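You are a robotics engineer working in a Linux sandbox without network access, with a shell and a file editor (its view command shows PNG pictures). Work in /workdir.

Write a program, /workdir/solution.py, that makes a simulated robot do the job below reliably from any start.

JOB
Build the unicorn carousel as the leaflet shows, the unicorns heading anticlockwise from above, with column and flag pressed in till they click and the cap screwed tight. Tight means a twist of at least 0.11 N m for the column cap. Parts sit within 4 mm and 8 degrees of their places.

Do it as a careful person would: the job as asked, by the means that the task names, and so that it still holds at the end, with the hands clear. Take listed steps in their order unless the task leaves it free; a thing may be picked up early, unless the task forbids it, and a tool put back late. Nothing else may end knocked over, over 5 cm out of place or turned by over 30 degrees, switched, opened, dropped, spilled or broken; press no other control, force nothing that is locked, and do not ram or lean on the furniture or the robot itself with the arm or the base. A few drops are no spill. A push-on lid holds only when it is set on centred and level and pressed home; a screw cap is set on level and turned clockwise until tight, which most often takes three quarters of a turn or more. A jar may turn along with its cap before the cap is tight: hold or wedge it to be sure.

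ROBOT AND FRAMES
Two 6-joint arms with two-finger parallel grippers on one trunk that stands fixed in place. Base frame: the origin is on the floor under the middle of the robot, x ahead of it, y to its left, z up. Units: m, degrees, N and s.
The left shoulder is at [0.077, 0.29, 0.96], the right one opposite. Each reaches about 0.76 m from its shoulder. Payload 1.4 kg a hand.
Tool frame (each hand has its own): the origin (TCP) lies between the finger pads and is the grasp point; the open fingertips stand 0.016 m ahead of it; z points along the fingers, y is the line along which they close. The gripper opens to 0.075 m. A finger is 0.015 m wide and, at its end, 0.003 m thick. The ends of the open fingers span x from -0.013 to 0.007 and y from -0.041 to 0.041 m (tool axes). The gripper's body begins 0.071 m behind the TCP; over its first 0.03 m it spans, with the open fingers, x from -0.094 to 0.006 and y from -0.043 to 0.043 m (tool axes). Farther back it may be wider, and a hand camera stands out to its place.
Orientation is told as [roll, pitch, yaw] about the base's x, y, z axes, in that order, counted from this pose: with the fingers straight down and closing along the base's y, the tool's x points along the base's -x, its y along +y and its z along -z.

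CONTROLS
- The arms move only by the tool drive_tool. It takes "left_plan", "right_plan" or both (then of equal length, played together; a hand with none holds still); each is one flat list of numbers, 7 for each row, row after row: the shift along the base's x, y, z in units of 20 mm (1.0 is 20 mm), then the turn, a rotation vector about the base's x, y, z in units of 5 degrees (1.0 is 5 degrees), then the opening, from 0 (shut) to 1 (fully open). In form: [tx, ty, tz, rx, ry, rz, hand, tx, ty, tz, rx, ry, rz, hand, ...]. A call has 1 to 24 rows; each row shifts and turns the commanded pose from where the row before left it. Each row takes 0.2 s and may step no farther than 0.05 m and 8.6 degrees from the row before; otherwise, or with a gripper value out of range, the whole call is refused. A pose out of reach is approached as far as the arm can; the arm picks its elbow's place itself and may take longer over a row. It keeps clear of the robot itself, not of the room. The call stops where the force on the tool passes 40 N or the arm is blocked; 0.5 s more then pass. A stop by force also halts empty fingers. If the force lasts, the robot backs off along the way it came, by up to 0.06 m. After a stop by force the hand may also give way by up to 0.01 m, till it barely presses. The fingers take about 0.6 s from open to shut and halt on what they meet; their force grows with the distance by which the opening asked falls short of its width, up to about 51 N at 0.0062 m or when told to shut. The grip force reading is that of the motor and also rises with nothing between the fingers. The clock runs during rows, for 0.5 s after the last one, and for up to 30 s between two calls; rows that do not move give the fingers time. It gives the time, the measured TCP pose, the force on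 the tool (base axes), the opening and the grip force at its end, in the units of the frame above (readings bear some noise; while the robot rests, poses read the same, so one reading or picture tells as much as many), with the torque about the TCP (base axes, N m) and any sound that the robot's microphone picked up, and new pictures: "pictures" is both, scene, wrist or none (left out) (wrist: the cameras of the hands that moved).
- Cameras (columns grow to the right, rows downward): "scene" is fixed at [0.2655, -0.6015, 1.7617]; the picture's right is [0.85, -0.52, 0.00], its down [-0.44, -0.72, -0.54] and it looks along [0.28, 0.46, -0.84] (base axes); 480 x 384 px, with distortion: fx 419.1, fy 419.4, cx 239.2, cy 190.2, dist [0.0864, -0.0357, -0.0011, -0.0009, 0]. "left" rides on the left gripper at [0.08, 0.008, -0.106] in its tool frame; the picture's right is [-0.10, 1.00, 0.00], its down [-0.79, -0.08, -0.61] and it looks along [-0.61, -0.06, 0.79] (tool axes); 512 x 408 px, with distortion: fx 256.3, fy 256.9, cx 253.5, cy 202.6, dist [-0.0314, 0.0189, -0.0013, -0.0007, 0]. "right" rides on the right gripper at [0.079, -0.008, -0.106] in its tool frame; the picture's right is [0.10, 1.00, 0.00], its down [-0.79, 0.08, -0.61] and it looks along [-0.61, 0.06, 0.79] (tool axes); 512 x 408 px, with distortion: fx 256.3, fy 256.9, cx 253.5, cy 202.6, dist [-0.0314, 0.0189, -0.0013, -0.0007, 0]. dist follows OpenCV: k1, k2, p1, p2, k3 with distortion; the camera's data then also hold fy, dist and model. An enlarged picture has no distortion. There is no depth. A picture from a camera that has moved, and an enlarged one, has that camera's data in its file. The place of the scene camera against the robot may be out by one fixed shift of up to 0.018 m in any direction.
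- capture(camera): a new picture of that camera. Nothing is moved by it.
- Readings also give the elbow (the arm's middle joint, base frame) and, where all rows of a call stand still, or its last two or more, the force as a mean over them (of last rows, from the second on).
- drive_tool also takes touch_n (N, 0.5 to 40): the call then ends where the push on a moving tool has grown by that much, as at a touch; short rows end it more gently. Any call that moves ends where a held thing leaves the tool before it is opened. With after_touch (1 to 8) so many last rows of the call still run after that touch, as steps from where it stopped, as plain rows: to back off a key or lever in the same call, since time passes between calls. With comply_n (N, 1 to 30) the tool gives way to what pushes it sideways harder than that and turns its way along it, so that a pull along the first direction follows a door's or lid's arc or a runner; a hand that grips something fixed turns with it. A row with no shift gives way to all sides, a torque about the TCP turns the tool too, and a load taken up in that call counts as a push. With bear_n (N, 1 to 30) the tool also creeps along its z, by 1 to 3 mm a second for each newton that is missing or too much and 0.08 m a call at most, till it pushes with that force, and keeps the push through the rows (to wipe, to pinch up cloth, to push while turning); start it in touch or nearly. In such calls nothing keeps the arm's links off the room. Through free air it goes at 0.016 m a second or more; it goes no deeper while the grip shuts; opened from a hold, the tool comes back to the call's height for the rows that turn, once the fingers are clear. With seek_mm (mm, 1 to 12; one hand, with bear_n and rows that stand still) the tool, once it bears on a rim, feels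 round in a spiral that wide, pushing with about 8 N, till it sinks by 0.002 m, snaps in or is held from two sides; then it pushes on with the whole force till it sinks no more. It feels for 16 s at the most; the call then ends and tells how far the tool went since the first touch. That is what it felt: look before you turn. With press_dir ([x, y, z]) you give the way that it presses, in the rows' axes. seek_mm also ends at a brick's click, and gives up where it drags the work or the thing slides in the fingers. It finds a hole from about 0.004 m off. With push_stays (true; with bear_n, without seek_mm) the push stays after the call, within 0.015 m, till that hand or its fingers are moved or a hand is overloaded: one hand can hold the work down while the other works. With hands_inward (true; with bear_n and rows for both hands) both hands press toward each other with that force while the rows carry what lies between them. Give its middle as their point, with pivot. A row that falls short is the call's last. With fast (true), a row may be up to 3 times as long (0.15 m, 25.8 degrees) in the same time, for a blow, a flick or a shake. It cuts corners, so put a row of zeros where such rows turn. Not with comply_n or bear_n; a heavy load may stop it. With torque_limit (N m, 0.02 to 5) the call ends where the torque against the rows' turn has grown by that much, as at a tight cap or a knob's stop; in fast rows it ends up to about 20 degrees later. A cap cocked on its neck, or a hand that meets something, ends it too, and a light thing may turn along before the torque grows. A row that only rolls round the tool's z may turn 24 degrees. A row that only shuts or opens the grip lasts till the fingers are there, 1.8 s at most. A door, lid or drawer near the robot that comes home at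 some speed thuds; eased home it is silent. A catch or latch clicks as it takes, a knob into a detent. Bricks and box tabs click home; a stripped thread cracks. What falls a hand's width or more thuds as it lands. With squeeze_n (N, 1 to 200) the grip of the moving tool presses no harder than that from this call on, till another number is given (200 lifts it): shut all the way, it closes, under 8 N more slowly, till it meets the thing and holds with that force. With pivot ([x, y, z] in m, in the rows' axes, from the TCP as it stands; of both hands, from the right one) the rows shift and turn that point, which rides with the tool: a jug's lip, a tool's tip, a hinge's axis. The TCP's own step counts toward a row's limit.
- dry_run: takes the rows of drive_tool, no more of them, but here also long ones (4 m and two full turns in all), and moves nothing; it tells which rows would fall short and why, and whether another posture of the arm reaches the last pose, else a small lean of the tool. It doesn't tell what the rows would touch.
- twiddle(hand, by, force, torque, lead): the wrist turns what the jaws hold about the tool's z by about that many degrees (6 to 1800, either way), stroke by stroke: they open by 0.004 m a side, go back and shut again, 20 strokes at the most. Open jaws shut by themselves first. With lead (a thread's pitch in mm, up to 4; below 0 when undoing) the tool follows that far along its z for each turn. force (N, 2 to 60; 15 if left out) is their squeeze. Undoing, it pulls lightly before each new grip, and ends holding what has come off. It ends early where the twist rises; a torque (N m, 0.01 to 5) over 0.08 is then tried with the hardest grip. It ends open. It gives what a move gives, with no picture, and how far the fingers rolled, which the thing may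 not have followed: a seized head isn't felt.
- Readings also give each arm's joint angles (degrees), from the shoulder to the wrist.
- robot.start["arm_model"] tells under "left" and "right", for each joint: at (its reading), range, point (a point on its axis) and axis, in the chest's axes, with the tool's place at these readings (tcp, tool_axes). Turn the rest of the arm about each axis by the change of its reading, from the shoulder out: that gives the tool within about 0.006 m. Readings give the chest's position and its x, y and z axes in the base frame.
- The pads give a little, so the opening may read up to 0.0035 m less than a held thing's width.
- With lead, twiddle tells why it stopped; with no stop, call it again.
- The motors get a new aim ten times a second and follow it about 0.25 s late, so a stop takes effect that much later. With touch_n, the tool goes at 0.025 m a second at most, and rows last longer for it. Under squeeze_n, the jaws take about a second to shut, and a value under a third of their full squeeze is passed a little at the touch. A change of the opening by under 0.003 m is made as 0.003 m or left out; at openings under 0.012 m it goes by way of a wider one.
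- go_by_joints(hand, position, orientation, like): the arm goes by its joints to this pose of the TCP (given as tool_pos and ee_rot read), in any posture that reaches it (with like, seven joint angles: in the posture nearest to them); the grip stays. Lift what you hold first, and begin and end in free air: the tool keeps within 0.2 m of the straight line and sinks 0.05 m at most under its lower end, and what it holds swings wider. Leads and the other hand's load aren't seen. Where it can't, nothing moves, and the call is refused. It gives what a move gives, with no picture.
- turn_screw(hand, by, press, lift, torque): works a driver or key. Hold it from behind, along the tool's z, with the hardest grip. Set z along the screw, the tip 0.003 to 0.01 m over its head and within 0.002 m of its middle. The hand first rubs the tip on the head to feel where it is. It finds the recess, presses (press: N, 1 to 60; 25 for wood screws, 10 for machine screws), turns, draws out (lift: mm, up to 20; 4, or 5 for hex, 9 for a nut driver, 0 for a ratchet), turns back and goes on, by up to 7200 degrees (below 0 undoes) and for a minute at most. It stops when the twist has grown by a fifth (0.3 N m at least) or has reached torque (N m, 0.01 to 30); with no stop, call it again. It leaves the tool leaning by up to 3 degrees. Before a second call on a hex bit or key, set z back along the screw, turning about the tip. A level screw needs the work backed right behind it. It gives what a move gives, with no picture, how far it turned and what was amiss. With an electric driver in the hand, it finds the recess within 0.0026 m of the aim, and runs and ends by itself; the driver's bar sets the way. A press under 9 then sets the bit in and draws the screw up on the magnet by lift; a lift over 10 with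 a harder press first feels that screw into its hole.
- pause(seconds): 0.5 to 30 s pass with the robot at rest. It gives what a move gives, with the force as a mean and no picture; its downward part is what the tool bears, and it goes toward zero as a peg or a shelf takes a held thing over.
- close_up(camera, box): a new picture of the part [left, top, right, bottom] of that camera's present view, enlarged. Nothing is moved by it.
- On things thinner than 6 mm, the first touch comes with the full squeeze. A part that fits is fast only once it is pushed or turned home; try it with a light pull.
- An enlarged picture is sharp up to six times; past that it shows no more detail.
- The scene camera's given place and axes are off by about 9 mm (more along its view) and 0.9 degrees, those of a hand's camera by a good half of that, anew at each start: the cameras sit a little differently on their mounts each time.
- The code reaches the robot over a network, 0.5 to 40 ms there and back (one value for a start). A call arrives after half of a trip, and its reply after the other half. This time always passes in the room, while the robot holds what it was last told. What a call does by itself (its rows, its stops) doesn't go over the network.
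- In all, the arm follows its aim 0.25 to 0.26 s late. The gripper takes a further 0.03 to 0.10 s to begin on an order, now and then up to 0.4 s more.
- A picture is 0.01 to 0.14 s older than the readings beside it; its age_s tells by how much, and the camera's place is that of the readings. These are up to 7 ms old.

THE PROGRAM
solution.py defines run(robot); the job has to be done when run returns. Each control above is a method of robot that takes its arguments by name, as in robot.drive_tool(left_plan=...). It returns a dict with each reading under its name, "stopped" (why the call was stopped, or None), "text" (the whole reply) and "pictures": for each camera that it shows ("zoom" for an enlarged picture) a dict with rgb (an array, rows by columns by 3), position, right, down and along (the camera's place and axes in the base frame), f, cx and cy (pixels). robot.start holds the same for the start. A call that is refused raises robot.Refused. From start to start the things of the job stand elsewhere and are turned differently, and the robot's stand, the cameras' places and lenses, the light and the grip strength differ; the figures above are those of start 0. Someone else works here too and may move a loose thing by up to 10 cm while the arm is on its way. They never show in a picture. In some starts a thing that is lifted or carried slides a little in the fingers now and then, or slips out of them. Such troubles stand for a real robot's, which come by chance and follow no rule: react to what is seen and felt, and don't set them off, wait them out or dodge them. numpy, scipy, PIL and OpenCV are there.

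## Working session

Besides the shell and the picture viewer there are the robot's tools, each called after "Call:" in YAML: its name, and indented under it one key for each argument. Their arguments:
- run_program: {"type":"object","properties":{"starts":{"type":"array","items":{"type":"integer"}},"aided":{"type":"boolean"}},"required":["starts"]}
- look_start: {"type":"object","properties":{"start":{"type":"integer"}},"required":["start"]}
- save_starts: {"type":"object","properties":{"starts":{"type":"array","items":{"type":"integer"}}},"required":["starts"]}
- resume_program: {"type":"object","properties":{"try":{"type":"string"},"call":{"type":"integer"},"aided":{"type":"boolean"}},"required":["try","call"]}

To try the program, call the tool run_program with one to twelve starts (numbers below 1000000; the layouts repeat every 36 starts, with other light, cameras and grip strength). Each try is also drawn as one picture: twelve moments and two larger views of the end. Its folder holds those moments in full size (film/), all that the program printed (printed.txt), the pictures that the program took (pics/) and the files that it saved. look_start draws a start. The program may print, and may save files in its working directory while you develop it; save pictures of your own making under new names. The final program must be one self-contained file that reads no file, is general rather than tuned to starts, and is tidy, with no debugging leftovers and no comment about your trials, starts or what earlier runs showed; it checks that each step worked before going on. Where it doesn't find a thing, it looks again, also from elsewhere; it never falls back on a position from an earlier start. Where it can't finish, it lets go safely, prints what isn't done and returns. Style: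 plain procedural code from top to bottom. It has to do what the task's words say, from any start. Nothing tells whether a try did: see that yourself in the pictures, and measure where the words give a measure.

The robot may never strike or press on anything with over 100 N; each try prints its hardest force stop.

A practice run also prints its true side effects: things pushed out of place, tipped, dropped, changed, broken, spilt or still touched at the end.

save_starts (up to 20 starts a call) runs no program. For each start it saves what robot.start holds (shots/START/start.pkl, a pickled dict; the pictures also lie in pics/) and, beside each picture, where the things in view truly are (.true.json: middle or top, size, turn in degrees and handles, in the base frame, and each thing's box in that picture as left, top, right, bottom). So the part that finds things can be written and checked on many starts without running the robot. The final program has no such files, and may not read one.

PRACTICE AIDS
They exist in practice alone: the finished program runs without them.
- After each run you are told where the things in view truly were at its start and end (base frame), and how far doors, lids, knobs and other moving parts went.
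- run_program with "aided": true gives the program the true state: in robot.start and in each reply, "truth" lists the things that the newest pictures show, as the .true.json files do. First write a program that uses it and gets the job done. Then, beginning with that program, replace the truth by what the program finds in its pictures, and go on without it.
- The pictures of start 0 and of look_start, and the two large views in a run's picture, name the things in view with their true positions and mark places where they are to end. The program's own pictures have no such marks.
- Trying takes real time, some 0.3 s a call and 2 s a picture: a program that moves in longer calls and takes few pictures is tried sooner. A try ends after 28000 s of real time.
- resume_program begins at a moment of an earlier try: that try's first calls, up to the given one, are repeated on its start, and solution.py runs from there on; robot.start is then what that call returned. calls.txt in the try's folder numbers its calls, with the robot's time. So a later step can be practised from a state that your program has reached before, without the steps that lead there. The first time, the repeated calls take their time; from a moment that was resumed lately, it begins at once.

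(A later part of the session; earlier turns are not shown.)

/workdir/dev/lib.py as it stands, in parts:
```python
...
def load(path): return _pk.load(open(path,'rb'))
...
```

View /tmp/a.png

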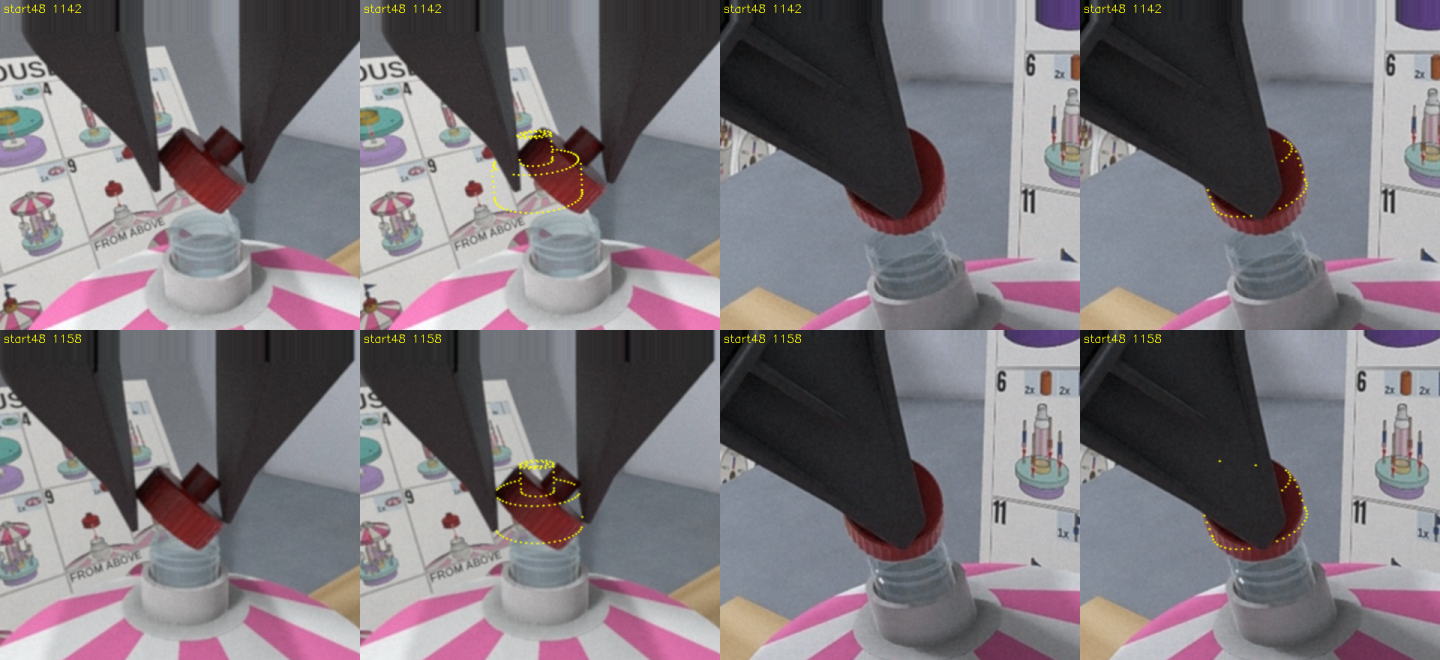

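```bash
cd /workdir; python3 - <<'EOF'
import json,glob,os
for nm in ('column cap','roof crown'):
  o=[]
  for s in sorted(os.listdir('shots'),key=int):
    for f in glob.glob(f'shots/{s}/**/*.true.json',recursive=True):
        t=[t for t in json.load(open(f))['things'] if t['name']==nm]
        if t: o.append((s,t[0]['tilt'],t[0]['centre'][2])); break
  print(nm,o)
EOF
grep -h "recognise cap" runs/07*/log.txt | awk '{print $5,$(NF-2)}' | tr '\n' ';'; echo; for f in runs/07[0-3]*/log.txt; do grep -B1 "in hand" $f | grep -v "^--" | paste - - | awk -v f=$(echo $f | cut -c6-16) '{print f, $0}' | sed -E 's/\[ *-?[0-9.]+ +-?[0-9.]+ +-?[0-9.]+ *\]\[[^]]*\]\t/ /' | cut -c1-190; done | grep -v column | head -70
```

```text
column cap []
roof crown [('3', 0, 0.752), ('10', 0, 0.752), ('13', 0, 0.752), ('16', 0, 0.752)]
0.62 151.4;0.84 0.4;0.78 0.1;0.88 0.2;0.46 142.6;0.70 0.3;0.78 0.5;0.75 20.5;0.72 1.3;0.78 0.4;0.80 0.2;0.72 0.6;0.82 1.0;0.70 1.4;0.74 0.2;0.71 0.7;0.83 0.2;0.66 0.1;0.81 0.1;0.75 0.1;0.51 152.2;0.83 135.1;0.51 149.9;0.75 134.6;0.78 134.7;0.86 89.8;0.81 89.8;0.74 0.4;0.68 0.2;0.78 0.4;
071_start38 [573|1283]   poles 0.80[0.1 0.4] 0.87[-0.2  0. ] 0.86[ 0.2 -0.1] 0.71[-0.5 -0.6]	[573|1283] in hand 0.68 -> 0.68 [0. 0. 0.][0. 0. 0.]
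071_start38 [584|1307]   poles 0.83[0.2 0.3] 0.90[-0.3  0.1] 0.89[ 0.1 -0.2] 0.77[-0.3 -0.6]	[584|1307] in hand 0.67 -> 0.67 [0. 0. 0.][0. 0. 0.]
071_start38 [702|1603]   poles 0.88[-0.   0.2] 0.73[-0.3 -0.2] 0.82[-0.1  0.4] 0.85[ 0.3 -0.8]	[702|1603] in hand 0.69 -> 0.69 [0. 0. 0.][0. 0. 0.]
071_start38 [705|1611]   poles 0.84[-0.1 -0.1] 0.77[ 0.  -0.3] 0.80[0.  0.3] 0.88[ 0.2 -0.8]	[705|1611] in hand 0.70 -> 0.70 [0. 0. 0.][0. 0. 0.]
071_start38 [709|1619]   poles 0.81[-0.  -0.1] 0.71[-0.1 -0.3] 0.79[0.  0.2] 0.87[ 0.2 -1. ]	[709|1619] in hand 0.66 -> 0.72 [-2.3 -0.3  5.9][ 0.06  3.37 -0.79]
071_start38 [715|1636]   poles 0.85[-0.1 -0.7] 0.71[-0.2 -0.3] 0.84[-0.1  0.1] 0.86[ 0.3 -1. ]	[715|1636] in hand 0.45 -> 0.66 [-2.1  0.2  0.4][-0.67 -1.88  0.02]
071_start38 [722|1652]   poles 0.81[ 0.2 -1.3] 0.74[-0.2 -0.4] 0.85[-0.1  0.1] 0.87[ 0.2 -1. ]	[722|1652] in hand 0.47 -> 0.64 [-7.8  1.9  0.2][13.22 24.04 -1.15]
071_start38 [729|1666]   poles 0.48[ 1.2 -1.1] 0.47[-0.4 -2.3] 0.31[2.1 4.6] 0.42[ 0.7 -0.8]	[729|1666] in hand 0.53 -> 0.77 [ 5.  -1.2 -6.8][ -7.11 -13.39   2.35]
071_start38 [737|1684]   poles 0.71[-0.9 -0.5] 0.47[-0.1 -3.6] 0.48[-1.  -3.9] 0.52[-0.1 -0.4]	[737|1684] in hand 0.68 -> 0.68 [0. 0. 0.][0. 0. 0.]
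071_start38 [751|1709]   poles 0.18[-0.9 -0.4] 0.75[-0.2 -1.4] 0.81[0.5 0.7] 0.76[-0.3  0.4]	[751|1709] in hand 0.69 -> 0.73 [-1.5  1.   4.4][ 0.4   0.44 -0.24]
071_start38 [756|1719]   poles 0.17[-0.9 -0.3] 0.76[-0.1 -1.4] 0.75[0.5 0.8] 0.79[-0.3  0.4]	[756|1719] in hand 0.58 -> 0.74 [-1.8  0.6  3.5][ 0.3   0.1  -0.89]
071_start38 [762|1732]   poles 0.18[-1.  -0.2] 0.76[-0.1 -1.4] 0.86[0.4 0.8] 0.85[-0.3  0.4]	[762|1732] in hand 0.58 -> 0.72 [-0.2  0.3 -3.4][ 0.22 -2.19 -0.05]
071_start38 [769|1748]   poles 0.20[-1.1 -0. ] 0.76[-0.  -1.4] 0.80[0.4 0.8] 0.84[-0.3  0.3]	[769|1748] in hand 0.65 -> 0.65 [0. 0. 0.][0. 0. 0.]
071_start38 [772|1753]   poles 0.22[-1.3  0.2] 0.75[-0.1 -1.7] 0.79[0.8 0.8] 0.82[-0.3  0.5]	[772|1753] in hand 0.67 -> 0.67 [0. 0. 0.][0. 0. 0.]
071_start38 [775|1758]   poles 0.19[-1.3  0.2] 0.77[-0.1 -1.7] 0.76[0.7 0.7] 0.83[-0.5  0.4]	[775|1758] in hand 0.69 -> 0.69 [0. 0. 0.][0. 0. 0.]
071_start38 [778|1765]   poles 0.20[-1.4  0.2] 0.74[-0.2 -1.7] 0.85[0.7 0.6] 0.87[-0.3  0.6]	[778|1765] in hand 0.68 -> 0.68 [0. 0. 0.][0. 0. 0.]
071_start38 [782|1773]   poles 0.16[-1.3  0.2] 0.75[-0.1 -1.6] 0.82[0.9 0.6] 0.87[-0.4  0.7]	[782|1773] in hand 0.63 -> 0.63 [0. 0. 0.][0. 0. 0.]
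071_start47 [654|1574]   poles 0.80[-2.8 -0.2] 0.85[-0.1  0.1] 0.76[-0.1 -0.7] 0.87[-0.4  3. ]	[654|1574] in hand 0.32 -> 0.55 [-1.5  0.7  1. ][-3.58  3.95  0.  ]
071_start47 [660|1585]   poles 0.82[-2.7 -0.1] 0.81[0.2 0.1] 0.67[-0.2 -0.9] 0.87[-0.5  2.9]	[660|1585] in hand 0.41 -> 0.41 [0. 0. 0.][0. 0. 0.]
071_start47 [670|1602]   poles 0.81[-2.6  0. ] 0.85[-0.1  0.1] 0.74[-0.2 -1. ] 0.86[-2.   3.7]	[670|1602] in hand 0.38 -> 0.38 [0. 0. 0.][0. 0. 0.]
071_start47 [673|1608]   poles 0.82[-2.6  0.3] 0.87[-0.1  0.2] 0.74[-0.2 -1. ] 0.78[-1.9  3.2]	[673|1608] in hand 0.45 -> 0.45 [0. 0. 0.][0. 0. 0.]
071_start47 [680|1622]   poles 0.84[-2.6  0.4] 0.83[-0.2  0.2] 0.79[-0.2 -1. ] 0.87[-2.   3.1]	[680|1622] in hand 0.48 -> 0.48 [0. 0. 0.][0. 0. 0.]
071_start47 [698|1654]   poles 0.80[-2.5  0.5] 0.85[-0.2  0.3] 0.65[-0.9 -1.6] 0.86[-2.   2.6]	[698|1654] in hand 0.45 -> 0.45 [0. 0. 0.][0. 0. 0.]
071_start47 [702|1661]   poles 0.83[-2.4  0.6] 0.86[-0.2  0.3] 0.74[-0.6 -1.4] 0.86[-2.4  2.5]	[702|1661] in hand 0.38 -> 0.38 [0. 0. 0.][0. 0. 0.]
071_start47 [706|1668]   poles 0.85[-2.4  0.6] 0.86[-0.2  0.3] 0.70[-0.6 -1.2] 0.86[-2.3  2.3]	[706|1668] in hand 0.38 -> 0.38 [0. 0. 0.][0. 0. 0.]
071_start47 [804|1920]   poles 0.82[-2.6  0.9] 0.78[ 0.1 -0.2] 0.87[ 0. -0.] 0.72[ 0.1 -0.3]	[804|1920] in hand 0.64 -> 0.64 [0. 0. 0.][0. 0. 0.]
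071_start47 [807|1926]   poles 0.84[-2.7  0.9] 0.81[ 0.1 -0. ] 0.88[-0.   0.2] 0.82[ 0.2 -0.1]	[807|1926] in hand 0.61 -> 0.61 [0. 0. 0.][0. 0. 0.]
071_start47 [811|1933]   poles 0.90[-2.6  0.9] 0.81[0. 0.] 0.86[-0.  0.] 0.80[-0. -0.]	[811|1933] in hand 0.66 -> 0.66 [0. 0. 0.][0. 0. 0.]
071_start47 [814|1939]   poles 0.90[-2.5  0.9] 0.81[0.1 0.1] 0.88[ 0. -0.] 0.78[ 0.  -0.3]	[814|1939] in hand 0.61 -> 0.72 [ 0.1  0.2 -1.6][-1.68  1.51 -0.58]
071_start47 [817|1946]   poles 0.86[-2.7  0.9] 0.70[0.2 0. ] 0.87[-0.   0.1] 0.74[-0.8 -0.8]	[817|1946] in hand 0.63 -> 0.63 [0. 0. 0.][0. 0. 0.]
071_start47 [850|2038]   poles 0.81[-3.1  0.4] 0.81[ 0.3 -0.6] 0.83[0.1 0.1] 0.76[-0.4  0.6]	[850|2038] in hand 0.58 -> 0.58 [0. 0. 0.][0. 0. 0.]
071_start47 [857|2050]   poles 0.81[-3.   0.2] 0.79[ 0.3 -0.4] 0.85[0.2 0.1] 0.75[-0.4  0.6]	[857|2050] in hand 0.57 -> 0.57 [0. 0. 0.][0. 0. 0.]
071_start50 [228|490] look deck [0.41 0.33] [266 243]  [228|490] in hand 0.36 -> 0.84 [-1.1 -0.4 -1.1][-1.66  3.93 -0.58]
071_start50 [787|1671]   poles 0.84[-0.1  0.2] 0.80[-0.1  0. ] 0.73[-0.3 -0.1] 0.79[ 0.1 -0.2]	[787|1671] in hand 0.64 -> 0.64 [0. 0. 0.][0. 0. 0.]
071_start50 [794|1683]   poles 0.83[-0.   0.1] 0.86[-0.1 -0.1] 0.72[-1.9 -1.6] 0.81[-0.  -0.1]	[794|1683] in hand 0.64 -> 0.64 [0. 0. 0.][0. 0. 0.]
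071_start50 [797|1690]   poles 0.83[ 0.1 -0. ] 0.85[-0.2 -0.1] 0.74[-3.1 -2.4] 0.77[-0.3 -0.3]	[797|1690] in hand 0.69 -> 0.69 [0. 0. 0.][0. 0. 0.]
071_start50 [800|1697]   poles 0.87[ 0.1 -0.1] 0.87[-0.1  0.2] 0.75[-2.8 -2.3] 0.74[ 0.2 -0.4]	[800|1697] in hand 0.69 -> 0.69 [0. 0. 0.][0. 0. 0.]
071_start50 [804|1706]   poles 0.86[ 0. -0.] 0.86[-0.1 -0. ] 0.69[-3.2 -2.6] 0.63[ 0.2 -0.4]	[804|1706] in hand 0.65 -> 0.65 [0. 0. 0.][0. 0. 0.]
071_start50 [918|1981]   poles 0.84[ 0.2 -0. ] 0.77[-3.1 -2.2] 0.82[-0.2 -0.5] 0.76[-0.2  0.8]	[918|1981] in hand 0.64 -> 0.64 [0. 0. 0.][0. 0. 0.]
071_start50 [921|1986]   poles 0.80[0.1 0.1] 0.74[-3.  -2.1] 0.82[-0.1 -0.3] 0.76[-0.1  0.5]	[921|1986] in hand 0.68 -> 0.68 [0. 0. 0.][0. 0. 0.]
071_start51 [587|1319]   poles 0.84[ 0.  -0.6] 0.70[-0.1  1. ] 0.80[ 0.2 -0.3] 0.89[-0.2  0.4]	[587|1319] in hand 0.63 -> 0.63 [0. 0. 0.][0. 0. 0.]
071_start51 [590|1326]   poles 0.82[-0.  -0.7] 0.71[0.  1.2] 0.76[ 0.1 -0.2] 0.87[-0.2  0.4]	[590|1326] in hand 0.62 -> 0.62 [0. 0. 0.][0. 0. 0.]
071_start51 [593|1333]   poles 0.85[-0.  -0.7] 0.77[0.  1.3] 0.73[ 0.2 -0.2] 0.89[-0.2  0.5]	[593|1333] in hand 0.63 -> 0.63 [0. 0. 0.][0. 0. 0.]
071_start51 [790|1760]   poles 0.79[-4.   1.7] 0.89[-0.3  0.5] 0.73[-0.4 -0.5] 0.84[-0.2 -0.4]	[790|1760] in hand 0.45 -> 0.68 [2.3 4.3 3.9][ 6.23 -3.45 -0.11]
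072_start38 [167|371] look disc [0.98 0.59] [88 37]  [167|371] in hand 0.48/0.80 0.37/0.81 0.52/0.87 [-0.   0.3  0. ][ 2.4  -0.96 -0.4 ]
072_start40 [743|1513]   poles 0.71[-0.  -0.1] 0.81[0.1 0.3] 0.78[ 0.1 -0.1] 0.81[-0.2 -0.1]	[743|1513] in hand 0.30/0.63 0.36/0.69 0.30/0.65 [ 0.2  0.7 -0.9][ 2.12 -1.27 -0.21]
072_start40 [752|1527]   poles 0.75[-0.  -0.1] 0.77[-0.   0.4] 0.81[ 0.1 -0.2] 0.81[-0.3 -0.1]	[752|1527] in hand 0.35/0.68 0.23/0.67 0.32/0.66 [0. 0. 0.][0. 0. 0.]
072_start40 [757|1536]   poles 0.70[-0.1 -0.1] 0.79[-0.   0.4] 0.80[ 0.2 -0.2] 0.82[-0.3 -0.1]	[757|1536] in hand 0.36/0.69 0.36/0.72 0.36/0.72 [ 0.5  0.6 -0.4][-0.34  0.21 -0.17]
072_start40 [760|1540]   poles 0.72[-0.1 -0.1] 0.80[-0.   0.3] 0.81[ 0.2 -0.3] 0.83[-0.2 -0.1]	[760|1540] in hand 0.31/0.64 0.32/0.65 0.32/0.65 [ 0.  -0.3 -0.1][-0.4  -0.09 -0.14]
072_start40 [763|1544]   poles 0.75[-0.1 -0.2] 0.80[-0.   0.2] 0.80[ 0.2 -0.3] 0.85[-0.2 -0.1]	[763|1544] in hand 0.31/0.64 0.32/0.65 0.31/0.65 [-0.   0.1 -0.1][ 0.02  0.05 -0.11]
072_start40 [766|1548]   poles 0.75[-0.1 -0.2] 0.83[0.  0.1] 0.75[ 0.2 -0.3] 0.89[-0.3 -0.1]	[766|1548] in hand 0.36/0.69 0.38/0.72 0.37/0.70 [ 0.   0.1 -0.1][-0.05 -0.04 -0.02]
072_start45 [686|1288]   poles 0.83[0.  0.2] 0.81[-0.  -0.2] 0.85[-0.  0.] 0.78[ 0.1 -0.2]	[686|1288] in hand 0.21/0.54 0.25/0.64 0.25/0.64 [ 1.4  0.1 -1. ][-1.07  0.55 -0.56]
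072_start45 [689|1293]   poles 0.82[-0.2 -0.2] 0.79[ 0.1 -0.3] 0.79[-0.1  0.1] 0.81[ 0.2 -0.1]	[689|1293] in hand 0.27/0.61 0.26/0.67 0.28/0.65 [ 1.2  0.5 -0.6][ 0.05  0.28 -0.96]
072_start45 [693|1299]   poles 0.86[-0.1  0. ] 0.85[ 0.2 -0.3] 0.83[-0.1  0.1] 0.73[ 0.2 -0. ]	[693|1299] in hand 0.27/0.60 0.27/0.65 0.28/0.66 [ 0.9  0.2 -0.8][-0.17  0.13 -0.94]
072_start45 [699|1309]   poles 0.86[-0.   0.1] 0.85[ 0.2 -0.3] 0.82[-0.1  0.1] 0.75[ 0.2 -0. ]	[699|1309] in hand 0.30/0.63 0.34/0.71 0.33/0.71 [ 1.1  0.5 -0.9][ 0.13  0.01 -0.5 ]
072_start45 [702|1314]   poles 0.86[-0.   0.1] 0.83[ 0.4 -0.3] 0.83[-0.1  0.2] 0.77[ 0.2 -0. ]	[702|1314] in hand 0.32/0.66 0.31/0.69 0.31/0.69 [0. 0. 0.][0. 0. 0.]
072_start45 [705|1318]   poles 0.87[-0.   0.1] 0.79[-0.5 -1.1] 0.82[-0.1  0.2] 0.75[ 0.2 -0. ]	[705|1318] in hand 0.30/0.63 0.30/0.65 0.30/0.65 [0. 0. 0.][0. 0. 0.]
072_start45 [708|1322]   poles 0.88[-0.1  0.1] 0.68[-0.3 -1. ] 0.83[-0.   0.2] 0.79[ 0.2 -0.1]	[708|1322] in hand 0.30/0.62 -0.02/0.52 0.31/0.69 0.31/0.69 [ 1.1  0.8 -1.1][-0.23 -0.11  0.47]
072_start45 [712|1328]   poles 0.88[-0.1  0. ] 0.71[-0.4  0.7] 0.82[-0.   0.2] 0.77[ 0.2 -0.1]	[712|1328] in hand 0.31/0.64 0.35/0.72 0.35/0.72 [ 1.   0.6 -1. ][ 0.31  0.09 -0.61]
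072_start45 [795|1507]   poles 0.76[ 0.1 -0.1] 0.81[-0.1 -0.1] 0.80[-0.1  0. ] 0.88[-0.  0.]	[795|1507] in hand 0.20/0.54 0.23/0.61 0.24/0.62 [ 1.5  0.  -0.7][ 0.13 -0.35 -1.66]
072_start45 [803|1519]   poles 0.79[ 0.1 -0.2] 0.80[-0.  -0.2] 0.81[-0.  -0.1] 0.90[-0. -0.]	[803|1519] in hand 0.31/0.65 0.26/0.68 0.26/0.67 [0. 0. 0.][0. 0. 0.]
072_start45 [806|1523]   poles 0.77[ 0.1 -0.2] 0.80[-0.  -0.1] 0.79[ 0.  -0.1] 0.89[-0.  0.]	[806|1523] in hand 0.26/0.59 0.24/0.65 0.23/0.65 [0. 0. 0.][0. 0. 0.]
072_start45 [809|1527]   poles 0.79[ 0.1 -0.2] 0.79[-0.1  0. ] 0.79[ 0.1 -0.2] 0.89[-0.2 -0.2]	[809|1527] in hand 0.29/0.63 0.24/0.67 0.24/0.67 [0. 0. 0.][0. 0. 0.]
072_start45 [812|1532]   poles 0.80[ 0.1 -0.3] 0.80[-0.1 -0. ] 0.73[ 0.3 -0.5] 0.91[-0.1 -0.1]	[812|1532] in hand 0.24/0.58 0.25/0.68 0.26/0.68 [ 1.2  0.7 -1.6][-0.57  0.47  0.33]
072_start45 [815|1536]   poles 0.81[ 0.  -0.4] 0.77[-0.1 -0. ] 0.74[ 0.3 -0.5] 0.89[-0.2 -0.1]	[815|1536] in hand 0.34/0.67 0.06/0.60 0.30/0.70 0.30/0.70 [0. 0. 0.][0. 0. 0.]
072_start46 [614|1177]   poles 0.83[-0.1 -0. ] 0.79[0.3 0.2] 0.77[-0. -0.] 0.92[ 0.7 -5.1]	[614|1177] in hand 0.56/0.43 0.59/0.56 0.72/0.62 0.64/0.54 [-0.4  0.5 -0.3][ 1.16 -1.97  0.01]
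072_start46 [621|1186]   poles 0.84[-0.1  0. ] 0.82[0.3 0.2] 0.78[0. 0.] 0.92[-0.3 -0.1]	[621|1186] in hand 0.62/0.48 0.59/0.57 0.63/0.62 0.63/0.62 [-0.2 -0.4 -0.3][-9.36  8.89 -0.14]
072_start46 [648|1238]   poles 0.88[-0.  -0.2] 0.86[-0.1  0. ] 0.78[ 0.2 -0.2] 0.74[0.2 0.3]	[648|1238] in hand 0.26/0.59 0.24/0.60 0.24/0.59 [0. 0. 0.][0. 0. 0.]
072_start46 [651|1242]   poles 0.88[ 0.  -0.2] 0.86[-0.1  0. ] 0.76[ 0.2 -0.2] 0.78[0.2 0.3]	[651|1242] in hand 0.26/0.59 0.24/0.60 0.24/0.60 [0. 0. 0.][0. 0. 0.]
072_start46 [654|1247]   poles 0.88[ 0.  -0.3] 0.86[-0.1  0. ] 0.74[ 0.2 -0.2] 0.77[0.2 0.3]	[654|1247] in hand 0.31/0.65 0.27/0.62 0.27/0.62 [0. 0. 0.][0. 0. 0.]
```

```bash
cd /workdir; cat > dev/ih.py <<'EOF'
import glob,re,sys
for f in sorted(glob.glob('/workdir/runs/07[23]*/log.txt')):
    kind=None;out=[]
    for l in open(f):
        m=re.match(r'\[(\d+)\|\d+\] look ([a-z ]+) \[',l)
        if m: kind=m.group(2)
        m=re.match(r'\[(\d+)\|\d+\] in hand ((?:-?[\d.]+/[\d.]+ )+)',l)
        if m:
            o=[tuple(map(float,x.split('/'))) for x in m.group(2).split()]
            s=max(o)[1]
            if s<0.53: out.append(f"{m.group(1)}:{kind}:{s}")
    print(f[14:25],*out)
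EOF
python3 dev/ih.py; ./lg 073_start48 'settled|spin found|axle|gap|poles|in hand|plunge' 135 630 765 | grep -vE "look" | head -60
```

```text
072_start38
072_start40 318:column:0.33 325:column:0.36 328:column:0.35 331:column:0.36 335:column:0.43
072_start45
072_start46
072_start51
072_start54
073_start39
073_start42 601:purple unicorn:0.41
073_start48 1142:cap:0.34 1150:cap:0.33 1158:cap:0.33 1165:cap:0.36
073_start49
073_start53
073_start54
[630|1204] take white unicorn left share 0.72 colours 0.67 [ 1.  -0.   1.1][-0.77 -0.05 -0.37]
[632|1210]   squashed 10.6
[634|1213]   width 12.0 1.9 [-0.6  0.6 -0.8][-0.08  0.09  0.23]
[637|1223] watch seen 0.92 1.00 across 0.86 [-287.1 -110.8  192.5]
[637|1223] left [-25.08  23.92  85.46  42.27   4.72   8.19]
[642|1228] aim 0 [-16.3 -27.4 -15.6][-0.87 -0.53 -0.33]
[648|1238] aim 1 [0.5 0.6 1.6][ 0.62 -0.62 -0.41]
[651|1242] engage [-2.3   0.83 -0.9 ] aimed [ 0.1 -0.8] landed [ 2.2 -1.1]
[657|1249] aim 0 [-17.3 -25.6 -15.2][-0.45 -0.59 -0.58]
[661|1255] aim 1 [0.3 0.8 1.1][ 0.38 -0.3   0.42]
[664|1259] aim 2 [-0.2  0.1  1.1][-0.28 -0.07  0.83]
[667|1262] engage [ 0.74 -0.07 -1.35] aimed [-0.7  0.2] landed [-0.7  0.2]
[670|1265] engage [ 0.78  0.11 -1.8 ] aimed [-0.7  0.2] landed [-0.8  0. ]
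[671|1268] lower 0.0 3.1 [ 6.1 -2.2  3. ][-0.5  -1.35  0.11] [ 4.4  -1.3   3.3  -0.01  0.05 -0.05]
[673|1268] engage [ 0.32 -0.27 -1.92]
[679|1274] aim 0 [-16.  -24.8 -14.5][0.43 0.51 0.21]
[683|1280] aim 1 [0.2 0.6 1.8][-0.68 -0.29  1.14]
[688|1288] aim 2 [-0.2  0.2  0. ][-0.73 -0.1   0.71]
[692|1294] engage [ 0.15 -0.16 -0.47] aimed [-0.1  0.2] landed [-0.1  0.2]
[695|1297] engage [ 0.28  0.06 -1.86] aimed [-0.1  0.2] landed [-0.3 -0. ]
[696|1302] lower 0.0 2.0 [ 6.6 -3.1  2. ][-0.53 -1.18  0.11] [ 5.5  -2.8   2.5   0.06  0.01  0.01]
[698|1302] engage [ 0.17 -0.18 -1.89]
[704|1310] aim 0 [-15.  -23.9 -14.2][-0.45 -0.52 -0.32]
[709|1317] aim 1 [0.2 0.7 1.6][ 0.27 -0.28 -0.17]
[712|1321] engage [-0.62  0.62  0.56] aimed [ 0.3 -0.5] landed [ 0.5 -0.7]
[715|1325] engage [-0.47  0.76 -0.62] aimed [ 0.3 -0.5] landed [ 0.4 -0.8]
[721|1332] aim 0 [-15.7 -24.4 -11.5][-0.77 -0.34 -0.66]
[725|1337] aim 1 [0.4 0.4 0.1][-0.23 -0.2  -0.37]
[728|1340] engage [ 0.82  0.46 -1.16] aimed [-0.3 -0.3] landed [-0.9 -0.3]
[731|1344] engage [ 1.25  0.48 -1.76] aimed [-0.3 -0.3] landed [-1.3 -0.3]
[732|1348] lower 0.0 4.6 [ 3.5 -1.4  4.6][-0.41 -0.98 -0.12] [-0.9   0.8   3.    0.01  0.06  0.04]
[734|1348] engage [-0.08 -0.2  -2.15]
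[740|1356] aim 0 [-15.8 -26.3 -14.8][-0.6  -0.27 -1.83]
[747|1369] aim 1 [ 1.3 -0.2  0.4][ 0.2  -0.32  0.48]
[751|1374] aim 2 [-0.1 -0.  -0.1][0.57 0.61 1.04]
[754|1377] engage [ 0.54  0.22 -1.9 ] aimed [0.6 0.2] landed [-0.6 -0.1]
[757|1381] engage [ 0.48  0.2  -1.97] aimed [0.6 0.2] landed [-0.5 -0.1]
[758|1385] lower 0.0 3.6 [ 4.5 -2.   3.6][-0.31 -1.16  0.33] [-1.3   1.2   2.4  -0.01  0.02 -0.06]
[760|1385] engage [ 1.27  0.5  -2.01]
[763|1389] MISHAP the white unicorn does not go on
```

```bash
cd /workdir; ls; wc -l src/*.py; grep -n "share" src/80_handling.py | head -30; grep -n "rests" src/45_parts.py
```

```text
build.py
dev
lg
mont.py
pics
py
runs
shots
solution.py
src
start0
   118 src/10_poses.py
   116 src/20_arm.py
   186 src/30_motion.py
   109 src/40_shapes.py
   174 src/45_parts.py
   168 src/50_room.py
   307 src/60_vision.py
   164 src/65_views.py
   384 src/70_search.py
   319 src/75_plans.py
   679 src/80_handling.py
   250 src/85_turning.py
   105 src/87_headings.py
   318 src/90_steps.py
    48 src/99_run.py
  3445 total
37:    share = refit(thing, [picture], 5 * MM, (2.5, 3))
38:    colours = colour_share([picture], thing)
40:    say("take", thing["kind"], arm["side"], f"share {share:.2f} colours {colours:.2f}", md(difference(thing["pose"], before)))  #D
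41:    if share < 0.45 or share + colours < 0.82:
347:        say("  axle", f"{share_of(axle, 0):.2f} {share_of(axle, -1):.2f}", sum(one["points"] for one in axle), "base", md(difference(base["pose"], home)), "cam", md(difference(pictures[-1]["pose"], camera)), "deck", dg(difference(axle[1]["pose"], base["pose"])[3:5]) if axle[1:] else "")  #D
348:        if share_of(axle) > best[0]:
349:            shown = doubt > 12 or share_of(axle[:2], 0) > 0.5
350:            best = (share_of(axle), [one["pose"] for one in axle + pictures],
358:    if best[0] <= 0.5: say("  colours", *[f"{colour_share(pictures, one):.2f}" for one in axle])  #D
359:    if best[0] <= 0.5 and max(colour_share(pictures, one) for one in axle[:2]) < 0.6:
374:    if share_of([thing]) < 0.5 or thing["kind"] != "column" and any(
375:            count > 15 and share < 0.7 and colour_share([picture], thing) < 0.35
376:            for picture, share, count in zip(pictures, thing["match"], thing["points"])):
401:        return worth + tint * colour_share(pictures, thing), share_of([thing]), thing["pose"]
412:    _, share, thing["pose"] = max(found, key=lambda option: option[0])
414:    if share < 0.3:
452:        share = refine(column, pictures, [column["pose"]], 0, (2, 2))
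453:        found.append((share - 5 * abs(slide), column["pose"]))
484:    if poles: say("  poles", *[f"{share_of([p]):.2f}{dg(difference(p['lean'], np.eye(4))[3:5]).round(1)}" for p in poles])  #D
15:        painted(colour, *[circle(4, z, 4) for z in np.linspace(2, length - 2, 4)]), rests=(0, 90))
35:        *paints, rests=(0, 90, -90))
43:        rests=[0], level=True),
47:        surround=circle(40, 0), rests=[0]),
53:        painted("teal", circle(72, 3), circle(72, 13)), rests=[0]),
61:        rests=(0, 90), yaws=(0, 180)),
66:        rests=[90], lies=(90, 0)),
77:        painted("pink", circle(76, 15, 15), circle(50, 30, 9)), rests=(0, 180)),
83:        rests=(0, 90, 150), yaws=(0, 180)),
90:        rests=(0, 90, 180), yaws=(0, 11, 22, 34, 180)),
101:        painted("wood", lattice([0], [0], (3, 8, 13, 34, 45, 55))), rests=(95, -95)),
104:        rests=[0], yaws=(0, 90), level=True),
116:        surround=lattice(range(-200, 201, 50), [-15], [-10]), rests=[-30], level=True,
```

```bash
cd /workdir; cat src/80_handling.py | sed -n 1,330p
```

```text
# ------------------------------------------------------------------------------- handling parts

ROUGH = gauge_for(1.2, 2)


def approach(arm, tool, opening, squeeze):
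    """Bring the open hand to a short way from a pose among things, and give that place."""
    ready = way_out(arm, tool, opening, WORLD["things"])
    if ready is None:
        raise Trouble(f"no room for the {arm['side']} hand")
    if gaps(arm_balls(arm, posture(arm), opening), WORLD["things"]) < 0:
        draw_back(arm, WORLD["things"])
    set_jaws(arm, opening, squeeze_n=squeeze)
    travel(arm, solve_joints(arm["root"], ready))
    return ready


def draw_back(arm, obstacles):
    """Draw the open hand back till nothing is between its jaws, if need be in several steps."""
    for _ in range(6):
        away = way_out(arm, tool_now(arm), arm["opening"], obstacles)
        if away is not None:
            return glide(arm, away)
        poses, _, free = retreats(arm, tool_now(arm), arm["opening"], obstacles)
        scores = np.minimum(free[:, 1:4].min(1), 5 * MM) + 0.5 * MM * np.arange(len(free))
        say("no way out", mm(scores))  #D
        glide(arm, poses[scores.argmax(), 3])


def grip(thing, plan):
    """Go to a part, check in a picture that it is still there, and grip it."""
    arm, before = plan["arm"], thing["pose"]
    park(other(arm))
    ready = approach(arm, before @ plan["hold"], plan["opening"], HOLDS[thing["kind"]][3])
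    picture = snap(arm, middle_of(thing), thing["shape"]["radius"] + 0.02)
    looked([picture], arm, thing, "grip", 0)  #D
    share = refit(thing, [picture], 5 * MM, (2.5, 3))
    colours = colour_share([picture], thing)
    lay_down(thing, [picture])
    say("take", thing["kind"], arm["side"], f"share {share:.2f} colours {colours:.2f}", md(difference(thing["pose"], before)))  #D
    if share < 0.45 or share + colours < 0.82:
        thing.update(pose=before, sure=False)
        raise Trouble(f"the {thing['kind']} is not where it was")
    tool = thing["pose"] @ plan["hold"]
    change = difference(tool, before @ plan["hold"])
    if norm(change[:3]) > 15 * MM or norm(change[3:]) > 15 * DEG:
        raise Trouble(f"the {thing['kind']} has to be taken in another way")
    ready = shift(*change[:3]) @ ready
    if abs(carry(inv(ready), tool_now(arm)[:3, 3])[1]) > 1.5 * MM:
        glide(arm, ready)
    glide(arm, tool)
    settle(arm, tool, np.zeros(3), ROUGH, 2)
    set_jaws(arm, 0)
    for least in (10.7, 10.5, 10.2, 9.8) if thing["kind"] in UNICORNS else ():
        if arm["width"] > least * MM:                     # squashed foam would not go on its pole
            break
        say("  squashed", mm(arm["width"]))  #D
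        set_jaws(arm, plan["opening"])
        set_jaws(arm, 0)
    say("  width", mm(arm["width"]), WORLD["reply"][arm["side"] + "_gripper_force"], md(difference(tool_now(arm), tool)))  #D
    arm.update(held=thing, lost=False, grip=inv(plan["hold"]), taken=(thing["pose"], plan["hold"]))
    check_grip(arm)
    return arm


def take(thing, plan):
    """Grip a part and lift it; if it lies under the deck's rim, it is drawn out first."""
    arm, deck = grip(thing, plan), things_of("deck")[0]
    tool = thing["pose"] @ plan["hold"]
    spheres = moved_balls(thing["pose"], thing["shape"]["balls"])
    ways = (spheres[:, :3] - deck["pose"][:3, 3]) * [1, 1, 0]
    depths = (0.08 + spheres[:, 3] - norm(ways, axis=1)) * (spheres[:, 2] < deck["pose"][2, 3])
    if deck["placed"] and depths.max() > 0:
        tool = shift(*unit(ways[depths.argmax()]) * depths.max() + MM * UP) @ tool
        say("drawn out", mm(depths.max()))  #D
        glide(arm, tool)
    glide(arm, shift(z=LIFT) @ tool)
    check_grip(arm)


def holds_well(arm):
    width = HOLDS[arm["held"]["kind"]][0]
    return not arm["lost"] and 0.7 * width - 1.5 < arm["width"] / MM < width + 2


def check_grip(arm):
    if not holds_well(arm):
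        raise Trouble(f"the hand is not holding the {arm['held']['kind']} properly")


def let_go(arm, thing):
    """Open the hand and draw it back from a thing."""
    width = max(HOLDS[thing["kind"]][0] * MM, arm["width"])
    arm["held"], thing["squash"] = None, np.eye(4)
    openings = np.minimum(width + np.array([14, 10, 6]) * MM, JAW)
    free = gaps(moved_balls(tool_now(arm), hand_balls(openings)), all_but(thing))
    set_jaws(arm, openings[np.argmax(np.minimum(free, 2.5 * MM))])
    draw_back(arm, WORLD["things"])


def set_down(arm, target):
    """Lay the held part on the table."""
    thing, tool = arm["held"], target @ inv(arm["grip"])
    travel(arm, solve_joints(arm["root"], shift(z=LIFT) @ tool))
    check_grip(arm)
    glide(arm, shift(z=-2 * MM) @ tool, learn=False)
    thing["pose"] = target
    let_go(arm, thing)


def shove(thing):
    """Push or rake a part that cannot be gripped where it lies."""
    arm, start, end, sink = plan_shove(thing)
    park(other(arm))
    approach(arm, start, 0.0, 10)
    glide(arm, start)
    settle(arm, start, 14 * MM * UP, ROUGH, 2)
    follow(arm, line(arm, shift(z=-sink) @ start, end), 0.005, False)
    thing["pose"] = shift(*0.6 * (end - start)[:2, 3]) @ thing["pose"]
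    draw_back(arm, all_but(thing))
    set_jaws(arm, 0.04)


def rearrange(thing, goal):
    """Set a part down in one of the goal's poses; if it cannot be taken, give it a push."""
    plan = plan_transfer(thing, goal) or plan_transfer(thing, goal)
    if plan:
        take(thing, plan)
        set_down(plan["arm"], plan["target"])
    elif thing["kind"] in ("pole", *UNICORNS) and lean(thing["pose"]) < 45 * DEG:
        raise Trouble(f"the {thing['kind']} cannot be taken from its board")
    else:
        shove(thing)


def stand_up(unicorn):
    """Take a unicorn that lies on its side by its chest and tail, and set it on its feet."""
    kind, places = unicorn["kind"], free_places(unicorn, 4000)
    unicorn["kind"] = "fallen unicorn"
    try:
        plan = fetch(unicorn, anywhere(places[lean(places) < DEG]))
        set_down(plan["arm"], plan["target"])
    except Trouble:
        free_hands()
        raise
    finally:
        unicorn["kind"] = kind


def fetch(thing, goal):
    """Take a part so that it can go to its goal; if need be, lay it down better first."""
    for _ in range(5):
        plan = plan_transfer(thing, goal) or plan_transfer(thing, goal)
        if plan:
            take(thing, plan)
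            return plan
        if thing["kind"] in UNICORNS and lean(thing["pose"]) > 45 * DEG:
            stand_up(thing)
        else:
            rearrange(thing, stopover(thing, goal))
        locate(thing)
    raise Trouble(f"the {thing['kind']} cannot be taken")


def carousel():
    """The base and all that has been put on it, each after its carrier."""
    return things_of("base") + WORLD["built"]


def attach(thing, job):
    yaw = bearing((inv(job["carrier"]["pose"] @ job["seat"]) @ thing["pose"])[:3, 0])
    thing.update(carrier=job["carrier"], placed=True, sure=True, lean=np.eye(4),
                 seat=job["seat"] @ turn(Z, yaw * (job["kind"] != "pole")))
    WORLD["built"].append(thing)
    ride(carousel()[:-1])


def ride(fitted=()):
    """Put the models of the carousel's parts on their seats, except those that were just fitted."""
    for thing in carousel()[1:]:
        if not any(thing is one for one in fitted):
            thing["pose"] = thing["carrier"]["pose"] @ thing["seat"] @ thing["lean"]


def spin_model(angle):
    deck = things_of("deck")[0]
    deck.update(seat=deck["seat"] @ turn(Z, angle), pose=deck["pose"] @ turn(Z, angle))
    ride([deck])


def find_poles(pictures, span):
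    """Find how far the deck has spun, up to span degrees, and how each pole leans in its hole.

    A pole is taken to stand as before unless the pictures clearly say otherwise.
    """
    deck = things_of("deck")[0]
    spins = np.arange(-span, span + 1)
    tilts = lattice(*[np.linspace(-5, 5, 17) * DEG] * 2)
    tilts = tilts[norm(tilts, axis=1) < 5.1 * DEG]
    leans = shift(z=6 * MM) @ turn(X, tilts[:, 0]) @ turn(Y, tilts[:, 1]) @ shift(z=-6 * MM)
    totals, poles = -1.5 * np.minimum(abs(spins), 3), []
    for hole in np.array(HOLES) * MM:
        foot = deck["pose"] @ shift(*hole)
        moves = shift(*(carry(deck["pose"] @ turn(Z, spins * DEG), np.r_[hole, 0]) - foot[:3, 3]).T)
        standing_in = [one for one in riders(deck, "pole") if norm(one["seat"][:2, 3] - hole) < MM]
        for picture in pictures if not standing_in else ():
            totals += rod_scores(picture, {"shape": SHAPES["hole"], "pose": foot}, moves)
        for pole in standing_in:
            options = np.r_[leans, pole["lean"][None]]
            motions = moves[:, None] @ deck["pose"] @ pole["seat"] @ options @ inv(pole["pose"])
            scores = sum(stem_scores(picture, one, motions) for picture in pictures
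                         for one in [pole] + riders(pole, *STRAWS))
            change = norm(difference(options, pole["lean"])[:, 3:], axis=1) / DEG
            scores -= 1.5 * change + 8 * np.minimum(2 * change, 1)
            totals += scores.max(1)
            poles.append((pole, options[scores.argmax(1)]))
    for pole, best in poles:
        pole["lean"] = best[totals.argmax()]
    if abs(spins[totals.argmax()]) > 1.5: say("  spin found", spins[totals.argmax()], np.round(np.sort(totals)[[-1, -2, -5, 0]]))  #D
    spin_model(spins[totals.argmax()] * DEG)


def stem_scores(picture, thing, motions):
    """How many mm of a standing pole or straw show after each motion, less those that do not.

    Where something may hide it, nothing counts against it.
    """
    (*_, half, radius), eye = thing["shape"]["solids"][0], picture["pose"][:3, 3]
    distance = norm((thing["pose"][:3, 3] - eye)[:2])
    veils = [one for one in carousel()[3:] if one is not thing and one is not thing["carrier"]
             and norm((one["pose"][:3, 3] - eye)[:2]) < distance + 0.015]
    free = np.pad(uncovered(picture, veils + picture["loads"], False), SLIDE)
    colour = np.pad(np.float32(coloured(picture, thing["shape"]["paint"][-1][0], 0.1)), SLIDE)
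    ends = carry((motions @ thing["pose"]).reshape(-1, 4, 4), np.outer([0, 2 * half], UP))
    spots, scales = pixels(picture, ends) + SLIDE, picture["f"] / norm(ends - eye, axis=2)
    way = spots[:, 1] - spots[:, 0]
    normals = unit(way) @ [[0, 1], [-1, 0]]
    parts = (np.arange(int(half / 0.0012)) + 0.5) / int(half / 0.0012)

    def along(image, side):
        first, last = (spots + side * radius * scales[..., None] * normals[:, None]).swapaxes(0, 1)
        lines = first[:, None] + parts[:, None] * (last - first)[:, None]
        return sample(image, lines.reshape(len(motions), -1, 2)).reshape(lines.shape[:2])

    edges = cv2.dilate(edge_maps(picture)[directions(normals.mean(0))], np.ones((3, 3)))
    gains = ((along(colour, -0.35) + along(colour, 0.35))
             * (0.5 + along(edges, -1) + along(edges, 1)) / 4 - 0.4)
    gains = np.where(along(free, 0), gains, gains.clip(0)).mean(1)
    return (gains * norm(way, axis=1) / scales.mean(1) / MM).reshape(motions.shape[:-2])


def rod_scores(picture, thing, motions):
    """How much of a round thing's outline, filled with its colour, shows after each motion."""
    local, _, normals = (drawn if thing["shape"]["paint"] else projected)(picture, thing)
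    maps, poses = edge_maps(picture), motions @ thing["pose"]

    def indices(points):
        spots = np.round(pixels(picture, carry(poses, points))).astype(int) + SLIDE
        x, y = np.moveaxis(spots.clip(0, np.array(maps.shape[:0:-1]) - 1), -1, 0)
        return y, x

    edges = maps[(directions(normals), *indices(local))]
    if not thing["shape"]["paint"]:
        return edges.sum(-1)
    colour = np.pad(coloured(picture, thing["shape"]["paint"][-1][0], 0.1)
                    * uncovered(picture, picture["loads"] * thing["placed"], False), SLIDE)
    return np.sum((0.25 + edges) * colour[indices(local * UP)], -1)


def riders(carrier, *kinds):
    return [one for one in WORLD["built"] if one["carrier"] is carrier and one["kind"] in kinds]


def scene_for(thing, point):
    """The middle and radius of what has to be seen while a part's mouth is at a point."""
    base = carousel()[0]["pose"]
    if thing["kind"] == "canopy":
        return carry(base, 0.11 * UP), 0.14
    if things_of("canopy")[0]["placed"]:
        return carry(base, 0.195 * UP), 0.075
    return point + 0.35 * (carry(base, 0.04 * UP) - point), 0.1


def both_views(arm, thing, point):
    return [snap(one, *scene_for(thing, point)) for one in (arm, other(arm))]


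def watch(arm, thing, point, sweep):
    """Bring the other hand's camera to where it sees a point from another side than this one's.

    The canopy hides its place, so it is watched from low down, with all of the carousel.
    """
    watcher, (centre, radius) = other(arm), scene_for(thing, point)
    obstacles = sum([arm_things(arm, joints) for joints in [*sweep, None]], WORLD["things"])
    around = np.vstack([carry(one["pose"], one["shape"]["corners"])
                        for one in carousel() + [thing]])
    around = RANDOM.choice(around[norm(around - centre, axis=1) < max(radius, 0.09)], 40)
    if thing["kind"] == "canopy":
        point, elevation, aims = centre, 0.2, [(0.09, (0.25, 0.45), (0, 30))] * 2
    else:
        elevation, aims = 0.5, [(size, (0.17, 0.38), (10, 65)) for size in (0.04, 0.07)]
    postures = np.vstack([viewpoints(watcher, point, *one, obstacles) for one in aims])
    blinds = [] if thing["kind"] == "canopy" else all_but(thing)
    heights = (0.002, -0.02, -0.05) if thing["kind"] in STRAWS + UNICORNS else (0.002,)
    rings = point + np.vstack([circle(0.008, height, 8) for height in heights])
    mouth = sightlines(watcher, postures, rings, blinds)[0].mean(1)
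    rest = sightlines(watcher, postures, around, [])[0].mean(1)
    ways = carry(tool_pose(watcher["root"], postures), watcher["mount"][:3, 3]) - point
    own = carry(tool_now(arm), arm["mount"][:3, 3]) - point
    across = abs(np.sin(bearing(ways) - bearing(own)))
    costs = (-3 * mouth - 4 * rest - 2.5 * across + 3 * norm(ways, axis=1)
             + 1.5 * abs(unit(ways)[:, 2] - elevation) + 0.1 * effort(watcher, postures))
    i = go_to_one(watcher, postures, costs)
    say("watch", f"seen {mouth[i]:.2f} {rest[i]:.2f} across {across[i]:.2f}", mm(ways[i]))  #D


def carousel_beliefs(parts, home, doubt, spin=0.02):
    """That the base is within doubt mm of its home and that the other parts are on their seats."""
    beliefs = [near(parts[0], (doubt, doubt, 1.5), (0.3, 0.3, 0.1), home)]
    for part in parts[1:]:
        looseness = (((0.3, 0.3, 0.6), (1.2, 1.2, spin)) if part["kind"] == "deck"
                     else LOOSENESS.get(part["kind"], (0.25, 0.5)))
        beliefs.append(near(part, *looseness, part["seat"] @ part["lean"], part["carrier"]))
    return beliefs


def find_axle(pictures):
    """Fit the parts on the carousel's axis and give them.

    The last picture finds them. Then the first one's camera is taken to be right, so that all
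```

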